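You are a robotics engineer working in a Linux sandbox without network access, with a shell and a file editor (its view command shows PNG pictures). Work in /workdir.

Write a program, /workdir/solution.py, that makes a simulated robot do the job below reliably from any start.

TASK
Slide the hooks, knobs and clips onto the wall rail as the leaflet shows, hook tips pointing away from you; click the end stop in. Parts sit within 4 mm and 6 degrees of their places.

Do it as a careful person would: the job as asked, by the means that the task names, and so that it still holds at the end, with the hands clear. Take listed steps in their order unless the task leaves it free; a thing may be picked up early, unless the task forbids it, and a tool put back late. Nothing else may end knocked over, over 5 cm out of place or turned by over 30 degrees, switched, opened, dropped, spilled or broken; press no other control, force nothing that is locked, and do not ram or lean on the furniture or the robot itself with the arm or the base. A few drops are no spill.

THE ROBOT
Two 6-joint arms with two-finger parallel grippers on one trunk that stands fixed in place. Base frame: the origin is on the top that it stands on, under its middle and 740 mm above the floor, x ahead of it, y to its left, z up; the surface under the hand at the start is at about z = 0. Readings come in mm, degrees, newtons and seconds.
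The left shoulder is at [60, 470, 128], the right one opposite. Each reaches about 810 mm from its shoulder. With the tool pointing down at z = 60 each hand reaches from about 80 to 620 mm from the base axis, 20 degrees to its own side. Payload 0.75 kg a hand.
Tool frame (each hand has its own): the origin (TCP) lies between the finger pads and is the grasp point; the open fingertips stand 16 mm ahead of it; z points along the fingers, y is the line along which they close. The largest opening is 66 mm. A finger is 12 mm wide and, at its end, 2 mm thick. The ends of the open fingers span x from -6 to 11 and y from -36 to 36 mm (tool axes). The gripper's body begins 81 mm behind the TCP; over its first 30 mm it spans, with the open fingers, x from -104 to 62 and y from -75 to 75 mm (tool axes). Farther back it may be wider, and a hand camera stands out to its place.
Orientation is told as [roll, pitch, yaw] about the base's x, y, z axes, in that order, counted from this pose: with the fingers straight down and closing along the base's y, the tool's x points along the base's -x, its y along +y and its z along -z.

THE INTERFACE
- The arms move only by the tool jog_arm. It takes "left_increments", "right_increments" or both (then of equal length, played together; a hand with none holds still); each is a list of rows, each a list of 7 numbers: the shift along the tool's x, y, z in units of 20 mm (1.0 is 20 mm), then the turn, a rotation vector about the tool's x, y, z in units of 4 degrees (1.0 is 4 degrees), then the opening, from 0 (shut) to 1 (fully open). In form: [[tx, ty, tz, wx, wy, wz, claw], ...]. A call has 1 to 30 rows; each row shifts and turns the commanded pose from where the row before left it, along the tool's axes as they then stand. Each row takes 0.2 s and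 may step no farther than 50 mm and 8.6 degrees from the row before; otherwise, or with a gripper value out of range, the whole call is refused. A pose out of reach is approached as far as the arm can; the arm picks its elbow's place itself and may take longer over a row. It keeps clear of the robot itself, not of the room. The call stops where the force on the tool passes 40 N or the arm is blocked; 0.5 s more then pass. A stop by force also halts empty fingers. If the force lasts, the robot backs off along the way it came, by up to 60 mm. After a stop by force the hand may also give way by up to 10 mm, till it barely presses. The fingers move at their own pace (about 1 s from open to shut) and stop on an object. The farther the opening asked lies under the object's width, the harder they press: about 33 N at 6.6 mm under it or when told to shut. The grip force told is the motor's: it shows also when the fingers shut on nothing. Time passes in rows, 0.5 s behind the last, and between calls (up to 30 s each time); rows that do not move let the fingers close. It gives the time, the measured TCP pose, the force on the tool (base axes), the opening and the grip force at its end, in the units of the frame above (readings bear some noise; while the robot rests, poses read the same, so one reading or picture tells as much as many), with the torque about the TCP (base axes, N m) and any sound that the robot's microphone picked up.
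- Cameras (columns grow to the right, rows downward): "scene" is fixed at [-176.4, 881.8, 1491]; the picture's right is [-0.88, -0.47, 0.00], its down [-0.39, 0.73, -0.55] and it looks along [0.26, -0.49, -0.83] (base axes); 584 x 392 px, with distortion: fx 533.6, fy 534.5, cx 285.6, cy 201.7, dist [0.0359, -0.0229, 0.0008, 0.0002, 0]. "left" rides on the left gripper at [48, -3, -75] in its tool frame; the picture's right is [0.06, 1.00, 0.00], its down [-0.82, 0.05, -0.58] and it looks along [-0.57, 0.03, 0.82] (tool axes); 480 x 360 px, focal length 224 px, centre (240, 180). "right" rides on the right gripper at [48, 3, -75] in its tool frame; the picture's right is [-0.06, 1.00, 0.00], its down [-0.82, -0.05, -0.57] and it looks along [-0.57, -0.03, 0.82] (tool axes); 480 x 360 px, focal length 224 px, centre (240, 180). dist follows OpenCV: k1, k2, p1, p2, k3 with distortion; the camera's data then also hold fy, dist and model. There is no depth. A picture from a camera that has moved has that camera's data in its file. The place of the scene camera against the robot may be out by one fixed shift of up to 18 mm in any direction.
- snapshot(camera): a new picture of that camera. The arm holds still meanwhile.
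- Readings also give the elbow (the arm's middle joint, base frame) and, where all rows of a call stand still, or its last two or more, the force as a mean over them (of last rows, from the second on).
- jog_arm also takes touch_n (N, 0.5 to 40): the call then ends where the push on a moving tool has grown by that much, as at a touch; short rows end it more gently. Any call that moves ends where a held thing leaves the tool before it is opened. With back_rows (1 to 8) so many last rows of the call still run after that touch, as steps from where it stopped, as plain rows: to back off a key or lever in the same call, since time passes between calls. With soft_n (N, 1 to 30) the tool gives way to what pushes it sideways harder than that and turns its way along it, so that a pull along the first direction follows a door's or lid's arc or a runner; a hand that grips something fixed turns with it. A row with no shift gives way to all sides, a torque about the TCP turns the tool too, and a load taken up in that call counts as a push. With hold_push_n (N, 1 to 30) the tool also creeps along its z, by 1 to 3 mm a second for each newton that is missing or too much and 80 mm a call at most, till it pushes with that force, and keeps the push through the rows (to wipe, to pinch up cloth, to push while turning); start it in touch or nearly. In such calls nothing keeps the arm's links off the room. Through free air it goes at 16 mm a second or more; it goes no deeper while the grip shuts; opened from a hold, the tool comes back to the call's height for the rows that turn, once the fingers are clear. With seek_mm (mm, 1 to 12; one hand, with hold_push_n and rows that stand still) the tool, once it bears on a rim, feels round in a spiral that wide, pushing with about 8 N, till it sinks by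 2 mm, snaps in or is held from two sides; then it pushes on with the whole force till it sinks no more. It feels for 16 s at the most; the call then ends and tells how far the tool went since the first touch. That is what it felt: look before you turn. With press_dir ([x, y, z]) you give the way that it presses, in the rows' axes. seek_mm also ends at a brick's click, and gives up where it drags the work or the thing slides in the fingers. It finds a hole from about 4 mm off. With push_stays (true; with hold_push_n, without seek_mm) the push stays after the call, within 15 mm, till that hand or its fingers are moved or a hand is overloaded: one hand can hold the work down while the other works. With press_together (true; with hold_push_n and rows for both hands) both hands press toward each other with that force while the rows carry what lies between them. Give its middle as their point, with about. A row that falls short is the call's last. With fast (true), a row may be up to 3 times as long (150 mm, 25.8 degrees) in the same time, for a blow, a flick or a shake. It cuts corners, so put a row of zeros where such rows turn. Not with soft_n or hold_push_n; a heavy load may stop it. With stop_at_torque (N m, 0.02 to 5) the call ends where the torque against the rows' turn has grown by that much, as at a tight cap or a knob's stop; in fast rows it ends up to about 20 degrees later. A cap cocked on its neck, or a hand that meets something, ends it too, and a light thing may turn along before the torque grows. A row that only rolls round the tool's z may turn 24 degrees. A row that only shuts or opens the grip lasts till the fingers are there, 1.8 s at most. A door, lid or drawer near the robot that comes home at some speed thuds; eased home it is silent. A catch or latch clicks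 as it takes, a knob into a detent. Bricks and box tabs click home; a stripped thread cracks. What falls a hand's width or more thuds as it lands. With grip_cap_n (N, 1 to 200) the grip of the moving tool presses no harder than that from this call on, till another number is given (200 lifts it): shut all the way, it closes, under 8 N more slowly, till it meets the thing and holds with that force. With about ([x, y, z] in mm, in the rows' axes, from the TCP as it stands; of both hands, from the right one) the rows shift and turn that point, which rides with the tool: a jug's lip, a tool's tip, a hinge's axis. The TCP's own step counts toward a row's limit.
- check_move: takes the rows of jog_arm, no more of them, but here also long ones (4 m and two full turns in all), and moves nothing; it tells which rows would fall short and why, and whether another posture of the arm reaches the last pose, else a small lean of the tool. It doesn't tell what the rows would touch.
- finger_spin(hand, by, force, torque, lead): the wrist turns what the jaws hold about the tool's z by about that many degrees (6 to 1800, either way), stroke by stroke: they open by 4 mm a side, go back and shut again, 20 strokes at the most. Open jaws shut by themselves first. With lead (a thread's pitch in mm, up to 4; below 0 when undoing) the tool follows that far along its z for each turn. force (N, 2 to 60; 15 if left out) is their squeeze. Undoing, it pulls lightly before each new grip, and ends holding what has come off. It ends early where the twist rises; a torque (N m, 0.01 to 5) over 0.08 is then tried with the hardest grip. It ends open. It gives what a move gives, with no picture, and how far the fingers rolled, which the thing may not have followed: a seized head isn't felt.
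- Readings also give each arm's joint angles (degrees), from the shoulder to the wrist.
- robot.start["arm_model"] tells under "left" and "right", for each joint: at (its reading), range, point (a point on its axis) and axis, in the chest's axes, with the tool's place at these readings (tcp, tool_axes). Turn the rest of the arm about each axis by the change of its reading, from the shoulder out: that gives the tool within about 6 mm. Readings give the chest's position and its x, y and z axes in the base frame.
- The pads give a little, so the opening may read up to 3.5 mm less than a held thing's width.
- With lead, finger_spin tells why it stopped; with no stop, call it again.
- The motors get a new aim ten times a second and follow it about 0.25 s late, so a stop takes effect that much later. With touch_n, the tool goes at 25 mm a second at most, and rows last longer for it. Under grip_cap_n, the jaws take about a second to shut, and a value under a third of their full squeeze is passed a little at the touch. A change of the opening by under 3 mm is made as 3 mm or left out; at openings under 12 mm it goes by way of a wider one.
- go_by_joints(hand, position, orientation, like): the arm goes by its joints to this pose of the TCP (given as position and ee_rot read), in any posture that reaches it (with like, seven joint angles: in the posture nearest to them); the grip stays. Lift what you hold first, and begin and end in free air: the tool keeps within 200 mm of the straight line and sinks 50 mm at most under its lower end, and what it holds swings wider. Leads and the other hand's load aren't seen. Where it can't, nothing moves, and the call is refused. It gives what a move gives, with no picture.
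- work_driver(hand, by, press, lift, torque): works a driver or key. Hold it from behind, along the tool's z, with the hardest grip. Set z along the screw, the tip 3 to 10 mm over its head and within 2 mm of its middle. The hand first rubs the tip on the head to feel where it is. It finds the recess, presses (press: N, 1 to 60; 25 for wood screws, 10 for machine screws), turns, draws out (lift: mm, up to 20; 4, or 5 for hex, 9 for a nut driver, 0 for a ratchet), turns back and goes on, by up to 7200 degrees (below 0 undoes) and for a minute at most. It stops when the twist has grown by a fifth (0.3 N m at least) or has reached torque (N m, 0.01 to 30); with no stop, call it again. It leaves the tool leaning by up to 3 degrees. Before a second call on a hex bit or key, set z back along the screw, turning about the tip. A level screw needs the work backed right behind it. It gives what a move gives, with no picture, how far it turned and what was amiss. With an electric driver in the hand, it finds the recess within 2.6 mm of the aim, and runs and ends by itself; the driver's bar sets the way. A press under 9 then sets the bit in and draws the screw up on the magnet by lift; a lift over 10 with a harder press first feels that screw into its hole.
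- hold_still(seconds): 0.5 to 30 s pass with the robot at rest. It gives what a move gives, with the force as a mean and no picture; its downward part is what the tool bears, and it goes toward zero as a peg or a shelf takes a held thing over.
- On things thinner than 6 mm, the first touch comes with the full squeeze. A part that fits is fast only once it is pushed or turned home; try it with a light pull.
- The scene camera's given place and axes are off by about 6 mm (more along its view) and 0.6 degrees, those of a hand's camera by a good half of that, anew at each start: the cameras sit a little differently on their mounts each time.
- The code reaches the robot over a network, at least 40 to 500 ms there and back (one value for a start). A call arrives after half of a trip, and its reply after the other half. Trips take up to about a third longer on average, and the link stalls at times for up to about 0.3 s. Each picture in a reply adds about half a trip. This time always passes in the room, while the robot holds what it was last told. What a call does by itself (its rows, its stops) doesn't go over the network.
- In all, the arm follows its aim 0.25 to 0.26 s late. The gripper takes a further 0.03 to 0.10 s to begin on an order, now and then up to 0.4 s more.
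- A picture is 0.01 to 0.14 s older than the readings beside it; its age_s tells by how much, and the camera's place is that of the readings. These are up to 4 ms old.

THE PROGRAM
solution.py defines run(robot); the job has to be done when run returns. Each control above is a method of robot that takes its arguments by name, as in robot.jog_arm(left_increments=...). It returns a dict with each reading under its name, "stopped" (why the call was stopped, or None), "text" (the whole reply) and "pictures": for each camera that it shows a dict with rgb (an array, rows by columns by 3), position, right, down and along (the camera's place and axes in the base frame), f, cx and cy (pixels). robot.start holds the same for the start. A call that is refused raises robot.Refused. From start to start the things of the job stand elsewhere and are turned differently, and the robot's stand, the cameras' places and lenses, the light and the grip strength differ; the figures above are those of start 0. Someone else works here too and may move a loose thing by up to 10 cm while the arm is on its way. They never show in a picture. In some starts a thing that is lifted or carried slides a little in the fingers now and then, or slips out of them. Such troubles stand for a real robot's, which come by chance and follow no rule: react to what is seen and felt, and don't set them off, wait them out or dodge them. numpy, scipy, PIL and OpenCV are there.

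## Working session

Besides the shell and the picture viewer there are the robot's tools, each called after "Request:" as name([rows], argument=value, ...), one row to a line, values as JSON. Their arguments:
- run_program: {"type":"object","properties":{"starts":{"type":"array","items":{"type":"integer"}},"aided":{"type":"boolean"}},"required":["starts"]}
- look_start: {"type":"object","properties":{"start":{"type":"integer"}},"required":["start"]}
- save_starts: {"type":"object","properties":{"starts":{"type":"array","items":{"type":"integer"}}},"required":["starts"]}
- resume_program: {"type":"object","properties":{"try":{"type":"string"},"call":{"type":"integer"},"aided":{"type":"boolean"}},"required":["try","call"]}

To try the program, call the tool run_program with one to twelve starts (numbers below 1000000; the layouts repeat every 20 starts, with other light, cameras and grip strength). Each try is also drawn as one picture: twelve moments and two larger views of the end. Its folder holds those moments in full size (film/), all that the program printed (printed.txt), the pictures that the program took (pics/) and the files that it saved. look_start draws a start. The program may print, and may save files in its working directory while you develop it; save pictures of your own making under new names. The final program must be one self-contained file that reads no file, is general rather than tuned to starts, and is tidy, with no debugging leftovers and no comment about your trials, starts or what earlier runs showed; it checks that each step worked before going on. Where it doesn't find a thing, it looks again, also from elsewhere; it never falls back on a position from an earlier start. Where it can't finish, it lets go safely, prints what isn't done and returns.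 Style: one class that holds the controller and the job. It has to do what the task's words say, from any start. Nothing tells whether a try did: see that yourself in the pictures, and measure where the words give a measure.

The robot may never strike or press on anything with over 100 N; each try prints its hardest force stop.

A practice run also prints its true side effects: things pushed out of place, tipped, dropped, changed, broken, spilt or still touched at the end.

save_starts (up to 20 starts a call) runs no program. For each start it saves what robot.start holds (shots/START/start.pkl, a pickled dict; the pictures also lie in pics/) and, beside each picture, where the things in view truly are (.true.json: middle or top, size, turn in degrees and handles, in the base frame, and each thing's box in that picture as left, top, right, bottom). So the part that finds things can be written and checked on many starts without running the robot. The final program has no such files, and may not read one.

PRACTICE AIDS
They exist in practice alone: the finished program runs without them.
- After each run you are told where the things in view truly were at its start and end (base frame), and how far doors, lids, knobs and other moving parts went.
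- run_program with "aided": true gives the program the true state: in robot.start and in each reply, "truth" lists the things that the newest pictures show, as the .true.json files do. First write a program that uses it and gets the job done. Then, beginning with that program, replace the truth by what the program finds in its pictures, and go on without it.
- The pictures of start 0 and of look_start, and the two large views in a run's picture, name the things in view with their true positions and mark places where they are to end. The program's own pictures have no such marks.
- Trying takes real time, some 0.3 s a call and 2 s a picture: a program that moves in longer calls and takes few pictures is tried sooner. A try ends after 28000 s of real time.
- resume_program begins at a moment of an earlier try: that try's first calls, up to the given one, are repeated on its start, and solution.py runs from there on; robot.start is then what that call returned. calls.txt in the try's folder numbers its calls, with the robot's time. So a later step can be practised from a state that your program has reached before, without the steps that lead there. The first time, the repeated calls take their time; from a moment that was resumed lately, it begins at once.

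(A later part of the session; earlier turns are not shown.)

```bash
cd /workdir; wc -l dev/job.py dev/dbg.py; cat dev/mk.sh; sed -n 1,420p dev/job.py
```

```text
 1068 dev/job.py
   60 dev/dbg.py
 1128 total
#!/bin/bash
cd /workdir; cat dev/job.py dev/dbg.py "$@" > solution.py; python -c "import ast;ast.parse(open('solution.py').read())"
"""Slides the hooks, knobs and clips onto the wall rail and clicks the end stop in.

Lengths are in mm and angles in degrees. Poses are 4 x 4 matrices in the jig's frame: the
origin lies on the board under the rail's open end, y runs along the rail, x away from the robot.
Every hand picture is matched with outline models of the jig, the fingers and the parts. That
places the parts and calibrates the arm, whose own readings are several degrees out.
"""
import re
from collections import Counter
from types import SimpleNamespace

import cv2
import numpy as np
from numpy.linalg import inv, norm
from scipy.linalg import block_diag
from scipy.sparse.csgraph import dijkstra
from scipy.spatial.transform import Rotation

# The product: the leaflet's order from the closed end, and the measures of rail and parts.
ORDER = ("clip", "hook", "knob", "hook", "clip", "hook", "knob", "hook")
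WIDTH = {"clip": 30, "hook": 30, "knob": 30, "stop": 40}
LENGTH = {"clip": 44, "hook": 32, "knob": 32, "stop": 48}
PLATE_TOP, HOLE_Y, TRACK_START, TRACK_END = 4.0, 26.0, 51.0, 333.0
BOARD_LOW, BOARD_HIGH, BOARD_THICKNESS = np.array([-155, -200]), np.array([155, 540]), 21.0

# The hands.
JOINTS = [0, 1, 3, 4, 5, 6]                             # the readings hold one dummy joint
FRICTION = np.array([.15, 1.05, .5, .14, .3, .18])      # how far each joint trails its aim
FULL_OPENING = 66.0
FINGERTIP = np.array([2.6, 0, 16])                      # between the fingers' ends, in tool axes
TILTS = {"right": (10, 18, 26), "left": (0, -10, -20)}  # leaning the hand lengthens its reach
CONTACT_FORCE, PRESS_LIMIT = 9.0, 32.0                  # newtons
GRIP_HEIGHT, CARRY_HEIGHT, CLEAR_HEIGHT = 6.0, 20.0, 76.0

# What the calibration may be out by: the jig's place, the joints, what they leave unexplained, a camera's mount.
JIG_DOUBT = np.array([30, 30, 8, .1, .1, 8])
JOINT_DOUBT = np.array([1.5, 1, 1, 3, 2, 5])
WOBBLE_DOUBT = np.array([1.2, 1.2, 1.2, .3, .3, .3])
MOUNT_DOUBT = np.array([2.5, 2.5, 4.5, .25, .25, .25])
NEAR_PLANE = 15.0


def pose(position=(0, 0, 0), turn=(0, 0, 0)):
    """The pose with this position and rotation vector."""
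    result = np.eye(4)
    result[:3, :3] = cv2.Rodrigues(np.radians(np.array(turn, float)))[0]
    result[:3, 3] = position
    return result


def from_step(step):
    return pose(step[:3], step[3:])


def to_step(frame):
    return np.r_[frame[:3, 3], Rotation.from_matrix(frame[:3, :3]).as_rotvec(degrees=True)]


def from_axes(axes, position):
    return pose(position, Rotation.from_matrix(np.array(axes).T).as_rotvec(degrees=True))


def transform(frame, points):
    return np.asarray(points, float) @ frame[:3, :3].T + frame[:3, 3]


def twists(frame):
    """Columns: the twists that unit steps along and about the frame's axes make in its parent."""
    axes = frame[:3, :3]
    return np.block([[axes, np.cross(frame[:3, 3], axes.T).T], [np.zeros((3, 3)), axes]]) \
        * np.r_[1, 1, 1, np.radians([1, 1, 1])]


def heading(frame):
    return np.degrees(np.arctan2(frame[1, 0] - frame[0, 1], frame[0, 0] + frame[1, 1]))


def level(frame, height):
    """The pose set upright at this height."""
    return pose((*frame[:2, 3], height), (0, 0, heading(frame)))


def hand_over(position, tilt=0):
    """Tool pose with the fingertips at this position, closing along x, the camera facing +y."""
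    down = from_axes([(0, -1, 0), (-1, 0, 0), (0, 0, -1)], (0, 0, 0))
    return pose(position, (tilt, 0, 0)) @ down @ pose(-FINGERTIP)


def box(xs, ys, zs):
    return np.array([(x, y, z) for x in xs for y in ys for z in zs], float)


def ring(centre, radius, across=(1, 0, 0), corners=20):
    angles = np.linspace(0, 2 * np.pi, corners, endpoint=False)[:, None]
    return centre + radius * (np.cos(angles) * across + np.sin(angles) * (0, 1, 0))


def chain(sections):
    return [np.vstack(pair) for pair in zip(sections, sections[1:])]


def slider_solids(kind):
    """A part as a union of convex solids; its origin is the middle of its underside."""
    ends = (-LENGTH[kind] / 2, LENGTH[kind] / 2)
    solids = [np.vstack([box((-15, 15), ends, (9, 11)), box((-13, 13), ends, (13,))]),
              box((-15, -4.8), ends, (0, 10)), box((4.8, 15), ends, (0, 10))]
    if kind == "knob":
        rings = [ring((0, 0, z), r) for z, r in ((13, 6.8), (33.7, 5.5), (37.3, 13), (41.4, 13), (42.7, 11.7))]
        return solids + [np.vstack(rings[:2]), np.vstack(rings[1:])]
    if kind == "hook":
        bends = np.radians(np.linspace(0, 104, 6))
        spine = [(5 - 12 * np.cos(a), 0, 36.3 + 12 * np.sin(a)) for a in bends]
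        return solids + chain([ring(centre, 3.9, (np.cos(a), 0, -np.sin(a)), 12) for centre, a
                               in zip([(-7, 0, 13), *spine, (19.2, 0, 45)], [0, *bends, bends[-1]])])
    bends = np.radians(np.linspace(-90, 56, 6))
    jaw = [[(r * np.cos(a), 30.6 + r * np.sin(a)) for r in (14.65, 17.15)] for a in bends[:-1]]
    jaw += [[(7.7, 43.8), (10.2, 43.8)], [(12.6, 54.2), (14.6, 52.8)]]
    jaw = chain([np.array([(x, y, z) for x in (-9.8, 9.8) for y, z in section]) for section in jaw])
    return solids + jaw + [solid * (1, -1, 1) for solid in jaw]


def finger_solids(opening, length):
    """The fingers' last stretch as two wedges, in tool axes."""
    wedge = np.vstack([box((-2.35 - .356 * up, 7.5 + .208 * up), (.1 + .098 * up, 1.9 + .425 * up), (16 - up,))
                       for up in (0, length)]) + (0, opening / 2, 0)
    return [wedge, wedge * (1, -1, 1)]


# Each kind's outlines: solids, the colour inside, the colours outside (none: any other).
OUTLINES = {
    "hook": [(slider_solids("hook"), "red", ())],
    "knob": [(slider_solids("knob"), "yellow", ())],
    "clip": [(slider_solids("clip"), "blue", ())],
    "stop": [([np.vstack([box((-19.6, 19.6), (-22.4, 22.4), (17.4,)), box((-18.4, 18.4), (-23.6, 23.6), (17.4,)),
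                          box((-18.4, 18.4), (-22.4, 22.4), (18.5,))])], "charcoal", ())],
    "rail": [([box((-17, 17), (0, 340), (0, 4.2)), box((-17, 17), (332.6, 340), (0, 18.8)),
               np.vstack([box((-10, 10), (61, 335), (9, 13)), box((-7, 7), (TRACK_START,), (10.5, 11.5))])],
              "white", ("wood", "brown")),
             ([ring((0, HOLE_Y, 4.2), 4)], "not white", ())],
    "jig": [([box(*zip(BOARD_LOW, BOARD_HIGH), (-BOARD_THICKNESS, 0))], "wood", ("green", "white")),
            ([box((-11.9, 11.9), (-12, -1), (0, 7)), box((-27, 27), (341, 354), (0, 11.5))]
             + [box(xs, ys, (0, 7)) for xs in ((-29, -18), (18, 29)) for ys in ((147.8, 191.3), (273.1, 316.8))],
             "brown", ("wood",))],
}


def classify(rgb):
    """Masks of the colours, judged against the board's wood so that light and cast drop out."""
    smooth = cv2.GaussianBlur(rgb, (0, 0), .7) + 3
    logs = np.log(np.dstack([smooth[..., 1:] / smooth[..., :2], smooth.sum(2)]))
    woody = (logs[..., 0] > -.5) & (logs[..., 0] < -.03) & (logs[..., 1] > -.8) & (logs[..., 1] < -.16) \
        & (smooth[..., 0] > 60)
    wood = np.median(logs[woody], 0) if woody.sum() > 3000 else (-.22, -.38, 6.1)
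    u, v, light = np.moveaxis(logs - wood, 2, 0)
    grey = (u > .05) & (u < .33) & (v > .2) & (v < .53)
    red, white = (u - v < -.38) & (u < -.1), grey & (light > -.7)
    yellow = (v < -.2) & (u - v > .25) & ((light > -1.3) | (v < -.5))
    masks = {"red": red, "yellow": yellow, "blue": (v > .53) & (u > .1), "white": white, "not white": ~white,
             "charcoal": grey & (light < -.5), "dim": light < -.7, "brown": (u < -.08) & ~red & ~yellow,
             "wood": (u > -.08) & (u < .25) & (abs(v) < .15) & (light > -1),
             "green": (u > .25) & (v < .35) & (light > -1.2)}
    return {name: mask.astype(np.float32) for name, mask in masks.items()}


def project(view, points):
    return view.focal * points[:, :2] / points[:, 2:] + view.centre


def silhouettes(view, solids, to_camera):
    """The convex polygon that each solid makes in the picture."""
    polygons = []
    for solid in solids:
        points = transform(to_camera, solid)
        ahead = points[:, 2] > NEAR_PLANE
        if not ahead.any():
            continue
        if not ahead.all():
            a, b = points[ahead][:, None], points[~ahead][None]
            cuts = a + (b - a) * (a[..., 2:] - NEAR_PLANE) / (a[..., 2:] - b[..., 2:])
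            points = np.vstack([points[ahead], cuts.reshape(-1, 3)])
        pixels = project(view, points)
        hull = cv2.convexHull(pixels.astype(np.float32), returnPoints=False)[:, 0]
        after = np.r_[hull[1:], hull[0]]
        sides = pixels[after] - pixels[hull]
        lengths = norm(sides, axis=1) + 1e-9
        polygons.append(SimpleNamespace(pixels=pixels[hull], starts=points[hull], ends=points[after],
                                        lengths=lengths, normals=sides[:, ::-1] * (1, -1) / lengths[:, None]))
    return polygons


def outline(view, polygons, spacing=3.5):
    """Points (camera frame) along the rim of the polygons' union, and the outward normals there."""
    points, normals = [np.zeros((0, 3))], [np.zeros((0, 2))]
    for polygon in polygons:
        corners = np.r_[0, np.cumsum(polygon.lengths)]
        marks = np.arange(spacing / 2, corners[-1], spacing)
        side = np.searchsorted(corners, marks, "right") - 1
        share = ((marks - corners[side]) / polygon.lengths[side])[:, None]
        a, b = polygon.starts[side], polygon.ends[side]
        points.append(a + (b - a) * share * a[:, 2:] / (share * a[:, 2:] + (1 - share) * b[:, 2:]))
        normals.append(polygon.normals[side])
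    points, normals = np.vstack(points), np.vstack(normals)
    pixels, rim = project(view, points), points[:, 2] > NEAR_PLANE + 1
    for polygon in polygons:
        offsets = (polygon.pixels * polygon.normals).sum(1)
        for out, gap in ((.7, .4), (2.5, 1)):
            rim &= ((pixels + out * normals) @ polygon.normals.T - offsets).max(1) > gap
    return points[rim], normals[rim]


def find_edges(view, inside, outside, pixels, normals, span):
    """How far along each normal the colour change lies, and whether there is one within the span."""
    def sample(image, offsets):
        at = (pixels[:, None] + offsets[..., None] * normals[:, None]).astype(np.float32)
        return cv2.remap(image, at[..., 0], at[..., 1], cv2.INTER_LINEAR, borderMode=cv2.BORDER_REPLICATE)

    steps = np.arange(-span - 2.5, span + 2.6, .5)
    inner = sample(view.masks[inside], steps[None])
    outer = sum(sample(view.masks[name], steps[None]) for name in outside) if outside else 1 - inner
    middle = np.arange(5, len(steps) - 5)
    score = np.minimum(sum(inner[:, middle - k] for k in range(1, 6)), sum(outer[:, middle + k] for k in range(1, 6)))
    best = np.argmax(score - np.abs(steps[middle]) / (span + 1), 1)
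    offsets = steps[middle[best]]
    for _ in range(3):
        colours = sample(view.rgb, offsets[:, None] + np.arange(-2.5, 2.6, .5))
        colours = colours - colours[:, -2:].mean(1, keepdims=True)
        jump = colours[:, :2].mean(1)
        contrast = (jump ** 2).sum(1)
        offsets = offsets - 2.75 + .5 * np.clip(
            np.einsum("nkc,nc->nk", colours, jump) / (contrast[:, None] + 1e-6), 0, 1).sum(1)
    return offsets, (score[np.arange(len(best)), best] > 3) & (contrast > 150)


def forward(arm, joints):
    """The tool's pose in the base frame as the arm reads it, and each joint's twist."""
    frame, columns = np.eye(4), []
    for axis, point, angle in zip(arm.axes, arm.points, joints - arm.zero):
        (a, b, c), (x, y, z) = frame[:3, :3] @ axis, transform(frame, point)
        columns.append((y * c - z * b, z * a - x * c, x * b - y * a, a, b, c))
        turn = pose(turn=axis * angle)
        turn[:3, 3] = point - turn[:3, :3] @ point
        frame = frame @ turn
    return frame @ arm.tool, np.radians(columns).T


def inverse(arm, goal, joints):
    """The joint angles, sought from these, that bring the tool to the goal, and what is left over."""
    weights = np.array([1, 1, 1, 3, 3, 3.])
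    for _ in range(50):
        frame, columns = forward(arm, joints)
        error = weights * to_step(inv(frame) @ goal)
        if norm(error) < .01:
            break
        slopes = weights[:, None] * np.linalg.solve(twists(frame), columns)
        change = np.linalg.solve(slopes.T @ slopes + .01 * np.eye(6), slopes.T @ error)
        joints = np.clip(joints + change * min(1, 20 / np.abs(change).max()), *arm.limits.T)
    return joints, norm(error)


def new_thing(kind, frame, doubt, holder=None):
    """Something that is tracked in the pictures; a held thing's pose is in its holder's tool axes."""
    return SimpleNamespace(kind=kind, pose=frame, spread=np.diag(np.square(doubt, dtype=float)), holder=holder,
                           outlines=OUTLINES.get(kind), threaded=False, depth=np.inf, shown=0., tried=0, match=0.)


class RailJob:
    """The controller of both arms and the job that they do."""

    def __init__(self, robot):
        self.robot = robot
        self.reading = robot.start
        self.left, self.right = self.new_arm("left", 6), self.new_arm("right", 24)
        self.first_jig = pose((0, 0, BOARD_THICKNESS))
        self.state = np.zeros(42)
        self.spread = np.diag(np.r_[JIG_DOUBT, np.tile(np.r_[JOINT_DOUBT, WOBBLE_DOUBT, MOUNT_DOUBT], 2)] ** 2)
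        self.jig = new_thing("jig", np.eye(4), np.full(6, .001))
        self.rail = new_thing("rail", np.eye(4), (.5, .5, .01, .01, .01, .1))
        self.parts = []
        self.mounted = []
        self.heard_click = False
        self.jig_found = False

    def new_arm(self, name, column):
        start = self.robot.start
        model = start["arm_model"][name]
        chest = from_axes(start["chest axes"], start["chest position"])
        axes = np.array(model["axis"])[JOINTS] @ chest[:3, :3].T
        arm = SimpleNamespace(
            name=name, zero=np.array(model["at"])[JOINTS], limits=np.array(model["range"])[JOINTS],
            axes=axes / norm(axes, axis=1)[:, None], points=transform(chest, model["point"])[JOINTS],
            tool=chest @ from_axes(model["tool_axes"], model["tcp"]),
            joints=np.array(start[name + "_joint angles"])[JOINTS],
            offsets=slice(column, column + 6), wobble=slice(column + 6, column + 12),
            mount=slice(column + 12, column + 18), command=self.read_pose(name),
            friction=FRICTION, lag=np.zeros(6), usual_lag=np.zeros(6), way=np.zeros(6),
            opening=FULL_OPENING, camera=None, held=None, aloft=False, strained=0)
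        arm.joints = arm.last_seen = arm.aim = inverse(arm, arm.command, arm.joints)[0]
        return arm

    def read_pose(self, name):
        turn = Rotation.from_euler("xyz", self.reading[name + "_ee_rot"], degrees=True)
        return pose(self.reading[name + "_position"], turn.as_rotvec(degrees=True)) @ np.diag([-1, 1, -1, 1])

    # ---- The calibrated model -------------------------------------------------------------------

    def jig_in_base(self):
        return self.first_jig @ from_step(self.state[:6])

    def hand(self, arm):
        """Where the tool truly is."""
        return inv(self.jig_in_base()) @ forward(arm, arm.joints + self.state[arm.offsets])[0] \
            @ from_step(self.state[arm.wobble])

    def camera_mount(self, arm):
        return arm.camera @ from_step(self.state[arm.mount])

    def place_of(self, thing):
        return self.hand(thing.holder) @ thing.pose if thing.holder else thing.pose

    def on_rail(self, thing):
        """The thing's shift and turn in the rail's axes."""
        return to_step(inv(self.rail.pose) @ self.place_of(thing))

    def posture(self, arm, goal):
        """The joint readings at which the tool is truly at the goal; None if that is out of reach."""
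        goal = self.jig_in_base() @ goal @ inv(from_step(self.state[arm.wobble]))
        for roll in (arm.joints[5], 0):
            joints, error = inverse(arm, goal, np.r_[arm.joints[:5], roll])
            joints = joints - self.state[arm.offsets]
            if error < .1 and joints[2] > 22 and (abs(joints - arm.limits.T) > 4).all():
                return joints
        return None

    # ---- Seeing ---------------------------------------------------------------------------------

    def take_picture(self, arm):
        """A new view; what the calibration knew about the last posture fades with the distance from it."""
        if arm.camera is None:
            self.reading = self.robot.hold_still(seconds=2)
        picture = self.robot.snapshot(camera=arm.name)["pictures"][arm.name]
        camera = from_axes([picture[k] for k in ("right", "down", "along")], picture["position"])
        if arm.camera is None:
            arm.camera = inv(self.read_pose(arm.name)) @ camera
        arm.joints = inverse(arm, camera @ inv(arm.camera), arm.joints)[0]
        keep = np.ones(len(self.state))
        keep[arm.wobble] = kept = 0 if arm.strained else .9 * np.exp(-norm(arm.joints - arm.last_seen) / 40)
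        self.state, self.spread = self.state * keep, self.spread * keep * keep[:, None]
        self.spread[arm.wobble, arm.wobble] += np.diag(WOBBLE_DOUBT ** 2 * (4 if arm.strained else 1 - kept ** 2))
        arm.last_seen, arm.strained = arm.joints, max(arm.strained - 1, 0)
        rgb = picture["rgb"].astype(np.float32)
        fingers = new_thing("fingers", np.eye(4), np.full(6, .001), arm)
        fingers.outlines = [(finger_solids(self.reading[arm.name + "_opening"], 60), "dim", ())]
        return SimpleNamespace(arm=arm, rgb=rgb, masks=classify(rgb), fingers=fingers, focal=picture["f"],
                               centre=np.array([picture["cx"], picture["cy"]]) - .5)

    def to_camera(self, view, thing):
        return inv(self.hand(view.arm) @ self.camera_mount(view.arm)) @ self.place_of(thing)

    def draw_cover(self, view, parts):
        """Notes for each pixel how far away the nearest finger or part is."""
        opening = self.reading[view.arm.name + "_opening"]
        root = box((-30, 26), (opening / 2 + 8, opening / 2 + 50), (-60, -36))
        view.fingers.depth = 2
        layers = [(view.fingers, finger_solids(opening, 75) + [root, root * (1, -1, 1)])]
        for part in parts:
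            between_fingers = part.holder is view.arm and part.kind != "stop"
            part.depth = 1 if between_fingers else norm(transform(self.to_camera(view, part), (0, 0, 15)))
            layers.append((part, part.outlines[0][0]))
        cover = np.full(view.rgb.shape[:2], np.inf, np.float32)
        for thing, solids in sorted(layers, key=lambda layer: -layer[0].depth):
            for polygon in silhouettes(view, solids, self.to_camera(view, thing)):
                cv2.fillConvexPoly(cover, np.round(polygon.pixels).astype(np.int32), float(thing.depth))
        view.cover = cv2.erode(cover, np.ones((7, 7), np.uint8))

    def visible_outline(self, view, thing):
        """For each of the thing's outlines, the points that nothing hides, their normals and colours."""
        to_camera, pieces, total = self.to_camera(view, thing), [], 0
        size = np.array(view.cover.shape[::-1])
        for solids, inside, outside in thing.outlines:
            points, normals = outline(view, silhouettes(view, solids, to_camera), 8 if inside == "wood" else 3.5)
            pixels = np.round(project(view, points)).astype(int)
            shown = ((pixels > 3) & (pixels < size - 4)).all(1)
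            shown[shown] = view.cover[pixels[shown, 1], pixels[shown, 0]] >= thing.depth - .5
            _, y, z = transform(inv(to_camera), points).T
            trusted = np.full(len(points), True)
            if thing is view.fingers:
                trusted = z > -16
            elif thing.threaded:
                trusted = (z > 12) | (y > 1 - LENGTH[thing.kind] / 2)   # the near face mirrors the rail
            shown &= trusted
            total += trusted.sum()
            if shown.any():
                pieces.append((points[shown], normals[shown], inside, outside))
        thing.shown = sum(len(piece[0]) for piece in pieces) / max(total, 1)
        return pieces

    def calibration_twists(self, view, thing):
        """How the thing moves before the camera with each number of the calibration."""
        arm, mount = view.arm, self.camera_mount(view.arm)
        result = np.zeros((6, len(self.state)))
        result[:, arm.mount] = -twists(np.eye(4))
        if not thing.holder:
            jig_to_camera = inv(self.hand(arm) @ mount)
            base_to_camera = twists(jig_to_camera @ inv(self.jig_in_base())) @ inv(twists(np.eye(4)))
            result[:, :6] = twists(jig_to_camera)
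            result[:, arm.offsets] = -base_to_camera @ forward(arm, arm.joints + self.state[arm.offsets])[1]
            result[:, arm.wobble] = -twists(inv(mount))
        return result

    def fit(self, view, things, calibrate=True, rounds=6):
        """Moves the things, and the calibration if asked, till their outlines lie on the picture's edges."""
        count = len(self.state)
        spread = block_diag(self.spread if calibrate else 1e-9 * np.eye(count), *[thing.spread for thing in things])
        prior, moved, first_spans = inv(spread), np.zeros(len(spread)), {}
        own = [slice(count + 6 * k, count + 6 * k + 6) for k in range(len(things))]
        for step in range(rounds):
            information, pull = prior.copy(), -prior @ moved
            for k, thing in enumerate(things):
                motion = np.zeros((6, len(spread)))
                motion[:, :count] = self.calibration_twists(view, thing)
```

```bash
cd /workdir; sed -n 420,760p dev/job.py
```

```text
                motion[:, :count] = self.calibration_twists(view, thing)
                motion[:, own[k]] = twists(self.to_camera(view, thing))
                hits = thing.tried = 0
                for points, normals, inside, outside in self.visible_outline(view, thing):
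                    slopes = view.focal * np.c_[normals, -(normals * points[:, :2]).sum(1) / points[:, 2]] / points[:, 2:]
                    slopes = np.c_[slopes, np.cross(points, slopes)] @ motion
                    if (k, inside) not in first_spans:
                        doubt = np.sqrt(np.mean(((slopes @ spread) * slopes).sum(1)))
                        first_spans[k, inside] = np.clip(3 * doubt, 5, 36)
                    span = 2 * (first_spans[k, inside] / 2) ** max(1 - step / (rounds - 2), 0)
                    offsets, found = find_edges(view, inside, outside, project(view, points), normals, span)
                    scale = max(1, span / 3)
                    weights = .3 * found / (scale ** 2 + 2 * offsets ** 2)
                    information += slopes.T @ (slopes * weights[:, None])
                    pull += slopes.T @ (weights * offsets)
                    hits += (found & (abs(offsets) < 1.3)).sum()
                    thing.tried += len(points)
                thing.match = hits / max(thing.tried, 1)
            change = np.linalg.solve(information, pull)
            moved += change
            self.state = self.state + change[:count]
            for thing, columns in zip(things, own):
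                thing.pose = thing.pose @ from_step(change[columns])
        spread = inv(information)
        if calibrate:
            self.spread = spread[:count, :count]
        for thing, columns in zip(things, own):
            thing.spread = spread[columns, columns]

    def look(self, arm):
        """Takes a picture, follows the known things in it, forgets those that are gone and finds new ones."""
        view = self.take_picture(arm)
        nearby = [part for part in self.parts if part.holder in (None, arm)
                  and norm(self.to_camera(view, part)[:3, 3]) < 400]
        self.draw_cover(view, nearby)
        for part in self.parts:
            part.shown = part.match = 0
        for part in nearby:
            self.visible_outline(view, part)
        nearby = [part for part in nearby if part.shown > .3 or part.holder]
        for part in nearby:
            drift = (.3, 2, .3, .5, .3, .3) if part.threaded else (.3, 2, 2, 3, .5, .5) if part.holder \
                else (1, 1, .05, .05, .05, 1)
            part.spread = part.spread + np.diag(np.square(drift))
        self.rail.spread = self.rail.spread + np.diag(np.square((.7, .3, 0, 0, 0, .2))) * (1 if arm.strained else .05)
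        self.fit(view, [self.jig, self.rail] + nearby + ([] if arm.held else [view.fingers]))
        if self.rail.tried > 60 and self.rail.match < .3:
            self.jig_found = False
            raise RuntimeError("the rail isn't where it was")
        for part in nearby:
            if not part.holder and not part.threaded:
                self.reconsider(view, part)
        self.discover(view)
        for part in self.parts:
            self.pin(part)
        return view

    def reconsider(self, view, part):
        """Tries other turns for a loose part that fits badly, and forgets it if it is gone."""
        if part.match < .8 and part.shown > .8:
            other = self.best_pose(view, part.kind, part.pose[:3, 3], part.depth)
            if other.match > max(part.match + .1, .7):
                part.pose, part.spread, part.match = other.pose, other.spread, other.match
        if part.match < .5 and part.shown > .45:
            self.forget(part)

    def pin(self, part):
        """A part that has the track in its slot can only move along the rail."""
        if part.kind != "stop" and not part.holder and self.on_landing(part):
            part.threaded |= self.on_rail(part)[1] + LENGTH[part.kind] / 2 > TRACK_START + 5
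        if part.threaded:
            place = self.rail_place(self.on_rail(part)[1])
            part.pose = inv(self.hand(part.holder)) @ place if part.holder else place

    def forget(self, part):
        self.parts = [other for other in self.parts if other is not part]

    def knows(self, part):
        return any(other is part for other in self.parts)

    def ground_point(self, view, pixel, height):
        camera = self.hand(view.arm) @ self.camera_mount(view.arm)
        ray = camera[:3, :3] @ np.r_[(pixel - view.centre) / view.focal, 1]
        return camera[:3, 3] + ray * (height - camera[2, 3]) / min(ray[2], -1e-3)

    def discover(self, view):
        """Fits a part to each patch of a part's colour on the board that no known thing explains."""
        eye = (self.hand(view.arm) @ self.camera_mount(view.arm))[:3, 3]
        self.draw_cover(view, [part for part in self.parts if part.holder in (None, view.arm)])
        for kind in LENGTH:
            patches = (view.masks[OUTLINES[kind][0][1]] * np.isinf(view.cover)).astype(np.uint8)
            patches = cv2.morphologyEx(patches, cv2.MORPH_OPEN, np.ones((3, 3), np.uint8))
            _, _, stats, middles = cv2.connectedComponentsWithStats(patches)
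            for area, middle in zip(stats[1:, cv2.CC_STAT_AREA], middles[1:]):
                spot = self.ground_point(view, middle, 18)
                distance = norm(spot - eye)
                if distance > 380 or not 350 < area * (distance / view.focal) ** 2 < 9000 \
                        or (spot[:2] < BOARD_LOW - 10).any() or (spot[:2] > BOARD_HIGH + 10).any():
                    continue
                part = self.best_pose(view, kind, spot, distance)
                if part.match > .7 and part.shown > .6 \
                        and all(norm((self.place_of(other) - part.pose)[:2, 3]) > 25 for other in self.parts):
                    self.parts.append(part)

    def best_pose(self, view, kind, spot, distance):
        trials = []
        for turn in (0, 35, -35, 70, -70) + ((105, -105, 140, -140, 180) if kind == "hook" else ()):
            part = new_thing(kind, pose((*spot[:2], 0), (0, 0, turn)), (8, 8, .3, .3, .3, 20))
            if abs(spot[0]) < 25 and 0 < spot[1] < TRACK_END:
                part.pose[2, 3] = PLATE_TOP
            part.depth = distance
            self.fit(view, [part], calibrate=False, rounds=8)
            trials.append(part)
            if part.match > .85:
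                break
        part = max(trials, key=lambda trial: trial.match - abs(heading(trial.pose)) / 2000)
        part.spread = part.spread + np.diag(np.square((2, 2, 0, 0, 0, 3)))
        return part

    def rail_guesses(self, view):
        """Poses of the jig in the base frame at which a plan of the rail's open end suits the picture."""
        cell, (rows, columns) = 2.5, np.mgrid[:320, :320]
        to_camera = inv(forward(view.arm, view.arm.joints + self.state[view.arm.offsets])[0] @ self.camera_mount(view.arm))
        ground = np.c_[cell * columns.ravel(), cell * rows.ravel() - 450, np.full(rows.size, BOARD_THICKNESS + 6)]
        points = transform(to_camera, ground)
        pixels = project(view, np.c_[points[:, :2], np.maximum(points[:, 2], 1)]).reshape(320, 320, 2).astype(np.float32)
        white, wood = [cv2.remap(view.masks[name], pixels, None, cv2.INTER_LINEAR) for name in ("white", "wood")]
        guesses = []
        for turn in range(-45, 46, 5):
            x, y, _ = transform(pose(turn=(0, 0, -turn)), np.dstack(
                [*np.mgrid[-60:61, -60:61][::-1] * cell, np.zeros((121, 121))])).transpose(2, 0, 1)
            strip = (abs(x) < 17) & (y > 0) & (y < 140)
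            around = (abs(x) < 45) & (y > -45) & (y < 140) & ~strip
            score = cv2.filter2D(white, -1, strip / strip.sum() - around / around.sum()) \
                + cv2.filter2D(wood, -1, around / around.sum() - strip / strip.sum())
            _, best, _, (column, row) = cv2.minMaxLoc(score)
            guesses.append((best, pose((cell * column, cell * row - 450, BOARD_THICKNESS), (0, 0, turn))))
        return [guess for score, guess in sorted(guesses, key=lambda pair: -pair[0])[:3] if score > 1]

    def register(self, arm, find_jig):
        """An arm's first sight of the jig, tried from several guesses. Tells whether one of them fits."""
        view = self.take_picture(arm)
        self.draw_cover(view, [])
        before = (self.first_jig, self.state, self.spread)
        if find_jig:
            guesses = [(jig, 0, 0) for jig in self.rail_guesses(view)]
        else:
            guesses = [(self.first_jig, forearm, wrist) for wrist in (0, -6, 6) for forearm in (0, -3, 3)]
        for self.first_jig, forearm, wrist in guesses:
            self.state = self.state.copy()
            self.state[arm.offsets] += (0, 0, 0, forearm, 0, wrist)
            rail = new_thing("rail", self.rail.pose, (.5, .5, .01, .01, .01, .1))
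            self.fit(view, [self.jig, rail, view.fingers], rounds=12)
            if rail.match > .7 and rail.tried > 90 and self.jig.match > .3 and view.fingers.match > .6:
                return True
            self.first_jig, self.state, self.spread = before
        return False

    # ---- Moving ---------------------------------------------------------------------------------

    def send(self, arm, rows):
        for first in range(0, len(rows), 30):
            self.reading = self.robot.jog_arm(**{arm.name + "_increments": rows[first:first + 30]})
            self.heard_click |= bool(re.search("heard:.*(snap|click)", self.reading["text"]))
            arm.joints = inverse(arm, self.read_pose(arm.name), arm.joints)[0]
            if self.reading["stopped"] or "out of reach" in self.reading["text"]:
                arm.command, arm.aim, arm.way = self.read_pose(arm.name), arm.joints, np.zeros(6)
                raise RuntimeError(f"the {arm.name} arm was stopped: {self.reading['stopped'] or 'out of reach'}")

    def follow(self, arm, path, touching=False):
        """Leads the joints through these postures, aiming ahead of each joint by what friction holds back."""
        rows, previous, old_way = [], arm.joints, arm.way
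        arm.lag = arm.usual_lag + (arm.lag - arm.usual_lag) * np.exp(-(norm(path[-1] - previous) / 30) ** 2)
        for joints in path:
            arm.way = np.where(abs(joints - previous) > .02, np.sign(joints - previous), arm.way)
            previous, arm.aim = joints, joints + arm.lag + arm.friction * arm.way
            target = forward(arm, arm.aim)[0]
            whole = to_step(inv(arm.command) @ target)
            for remaining in range(int(max(norm(whole[:3]) / 45, norm(whole[3:]) / 8)) + 1, 0, -1):
                step = to_step(inv(arm.command) @ target) / remaining
                arm.command = arm.command @ from_step(step)
                rows.append([*(step / (20, 20, 20, 4, 4, 4)).tolist(), arm.opening / FULL_OPENING])
        self.send(arm, rows)
        if touching or self.push(arm) > CONTACT_FORCE:
            arm.strained = 2
            return
        shortfall = np.clip((path[-1] - arm.joints) * arm.way, -1, 1)
        arm.friction = np.clip(arm.friction + .05 * shortfall * (arm.way * old_way < 0), FRICTION / 2, FRICTION * 2)
        arm.lag = arm.aim - arm.joints - arm.friction * arm.way
        arm.usual_lag = arm.usual_lag + .1 * (arm.lag - arm.usual_lag)

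    def push(self, arm):
        """How hard the tool bears down."""
        return self.reading[arm.name + "_force"][2]

    def move(self, arm, goal, pace=35, touching=False):
        """Takes the tool to the goal in a straight line, at this many mm a row."""
        end = self.posture(arm, goal)
        if end is None:
            raise RuntimeError(f"a place is out of the {arm.name} arm's reach")
        first, last = forward(arm, arm.joints)[0], forward(arm, end)[0]
        count = int(max(norm((last - first)[:3, 3]) / pace, abs(end - arm.joints).max() / 7)) + 1
        path = []
        for share in np.arange(1, count + 1) / count:
            joints = arm.joints + share * (end - arm.joints)
            frame = forward(arm, joints)[0]
            frame[:3, 3] = (first + share * (last - first))[:3, 3]
            path.append(inverse(arm, frame, joints)[0])
        self.follow(arm, path, touching)

    def tip_error(self, arm, goal):
        return transform(goal, FINGERTIP) - transform(self.hand(arm), FINGERTIP)

    def nudge(self, arm, goal, touching=False):
        """A small correction. The wrist moves in jerks, so the big joints make up for it where they can."""
        end = self.posture(arm, goal)
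        if end is None:
            raise RuntimeError(f"a place is out of the {arm.name} arm's reach")
        change = end - arm.joints
        frame, columns = forward(arm, arm.joints)
        slopes = columns[:3] + np.cross(columns[3:].T, transform(frame, FINGERTIP)).T
        wanted = slopes @ change
        change[3:] *= abs(change[3:]) > .7
        change[:3] = np.linalg.solve(slopes[:, :3], wanted - slopes[:, 3:] @ change[3:])
        least = np.where(change * arm.way < 0, (.5, 1.5, .8, 0, 0, 0), .25)
        change *= abs(change) * norm(slopes, axis=0) >= np.r_[least[:3], 0, 0, 0]
        self.follow(arm, [arm.joints + change], touching)

    def settle(self, arm, goal, within):
        """Corrects the hand till the fingertips are within these distances (x, y, z) of the goal."""
        for _ in range(8):
            error, turn = self.tip_error(arm, goal), norm(to_step(inv(goal) @ self.hand(arm))[3:])
            if ((abs(error) < within).all() and turn < 1.5) or (error[2] < 0 and self.push(arm) > CONTACT_FORCE):
                break
            self.nudge(arm, goal)

    def relax(self, arm):
        """Aims at where the arm is, so that it presses on nothing."""
        arm.way = np.zeros(6)
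        self.follow(arm, [arm.joints], touching=True)

    def set_opening(self, arm, opening):
        arm.opening = opening
        self.send(arm, [[0.] * 6 + [opening / FULL_OPENING]])

    def tip_height(self, arm):
        return transform(self.hand(arm), FINGERTIP)[2]

    def rise(self, arm, height=CLEAR_HEIGHT):
        if self.tip_height(arm) < height - 8:
            self.move(arm, pose((0, 0, height - self.tip_height(arm))) @ self.hand(arm), pace=15)

    def make_room(self, arm, goal):
        other = self.left if arm is self.right else self.right
        if norm((self.hand(other) - goal)[:2, 3]) < 330:
            self.park(other)

    def travel(self, arm, goal):
        """Moves above everything on the board."""
        self.make_room(arm, goal)
        self.rise(arm)
        self.move(arm, goal)

    def park(self, arm):
        self.rise(arm)
        side = 1 if arm is self.left else -1
        self.move(arm, inv(self.jig_in_base()) @ hand_over((340, side * 370, 220)))

    # ---- Handling -------------------------------------------------------------------------------

    def on_landing(self, part):
        """Whether the part stands on the rail's plate, lined up with the track."""
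        x, y, z, _, _, turn = self.on_rail(part)
        return abs(x) < 4 and 0 < y < TRACK_END and abs(z - PLATE_TOP) < 2.5 and abs((turn + 90) % 180 - 90) < 10

    def choose_grip(self, arm, part, places):
        """A tool pose in the part's axes that the arm reaches at the part and with it at all these places."""
        for flip in (0, 180):
            for tilt in (0,) * (part.kind == "stop") + TILTS[arm.name]:
                grip = pose(turn=(0, 0, flip)) @ hand_over((0, tilt / 4, GRIP_HEIGHT), tilt)
                if all(self.posture(arm, pose((0, 0, lift)) @ place @ grip) is not None
                       for place in [part.pose] + places for lift in (0, CLEAR_HEIGHT)):
                    return grip
        return None

    def pick(self, arm, part, grip):
        """Comes down on the part, looking on the way, and grips it across its base."""
        arm.opening = min(WIDTH[part.kind] + 26, FULL_OPENING)
        self.travel(arm, pose((0, 0, CLEAR_HEIGHT)) @ part.pose @ grip)
        for height, within in ((CLEAR_HEIGHT, None), (55, (3, 3, 6)), (20, (2, 2, 4)), (5, (1.2, 2, 2))):
            if within:
                goal = pose((0, 0, height)) @ part.pose @ grip
                self.move(arm, goal, pace=12)
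                self.settle(arm, goal, within)
            self.look(arm)
            if not self.knows(part) or part.match < .4:
                raise RuntimeError(f"the {part.kind} isn't where it was")
        self.settle(arm, part.pose @ grip, (2, 3, 2))
        if (abs(self.tip_error(arm, part.pose @ grip)) > (4, 6, 3.5)).any():
            raise RuntimeError(f"the fingers don't get down beside the {part.kind}")
        part.pose, part.holder, arm.held = inv(self.hand(arm)) @ part.pose, arm, part
        self.set_opening(arm, 0)
        self.check_hold(arm)

    def feels_grip(self, arm):
        return abs(self.reading[arm.name + "_opening"] + 1 - WIDTH[arm.held.kind]) < 3

    def check_hold(self, arm):
        """Makes sure by feel and by sight that the part is in the fingers, and updates how it sits."""
        part = arm.held
        if not self.feels_grip(arm):
            raise RuntimeError(f"the {part.kind} isn't gripped across its base")
        self.look(arm)
        if part.match < .5 and not part.threaded:
            part.spread = np.diag(np.square((1., 6, 6, 12, 2, 2)))
            self.look(arm)
            if part.match < .4:
                raise RuntimeError(f"the {part.kind} isn't seen in the fingers")

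    def release(self, arm):
        part = arm.held
        self.relax(arm)
        place = self.place_of(part)
        on_plate = abs(place[0, 3]) < 20 and 0 < place[1, 3] < TRACK_END and place[2, 3] > PLATE_TOP / 2
        part.pose = level(place, PLATE_TOP * on_plate)
        part.holder, part.spread = None, np.diag(np.square((2, 2, .3, .3, .3, 2)))
        arm.held, arm.aloft = None, False
        self.set_opening(arm, min(WIDTH[part.kind] + 26, FULL_OPENING))

    def holding(self, arm, place):
        """The tool pose that puts the held part at this place."""
        return place @ inv(arm.held.pose)

    def low_route(self, part, goal):
        """The corners of the shortest way on which a low hand clears everything; None if there is none."""
        hand = np.array([42, LENGTH[part.kind] / 2 + 12])
        middles, halves = [(0, 220)], [(50, 135 + LENGTH[part.kind] / 2)]
        for other in self.parts:
            if other is not part:
                middles.append(other.pose[:2, 3])
                halves.append(hand + abs(other.pose[:2, :2]) @ (WIDTH[other.kind] / 2 + 3, LENGTH[other.kind] / 2))
```

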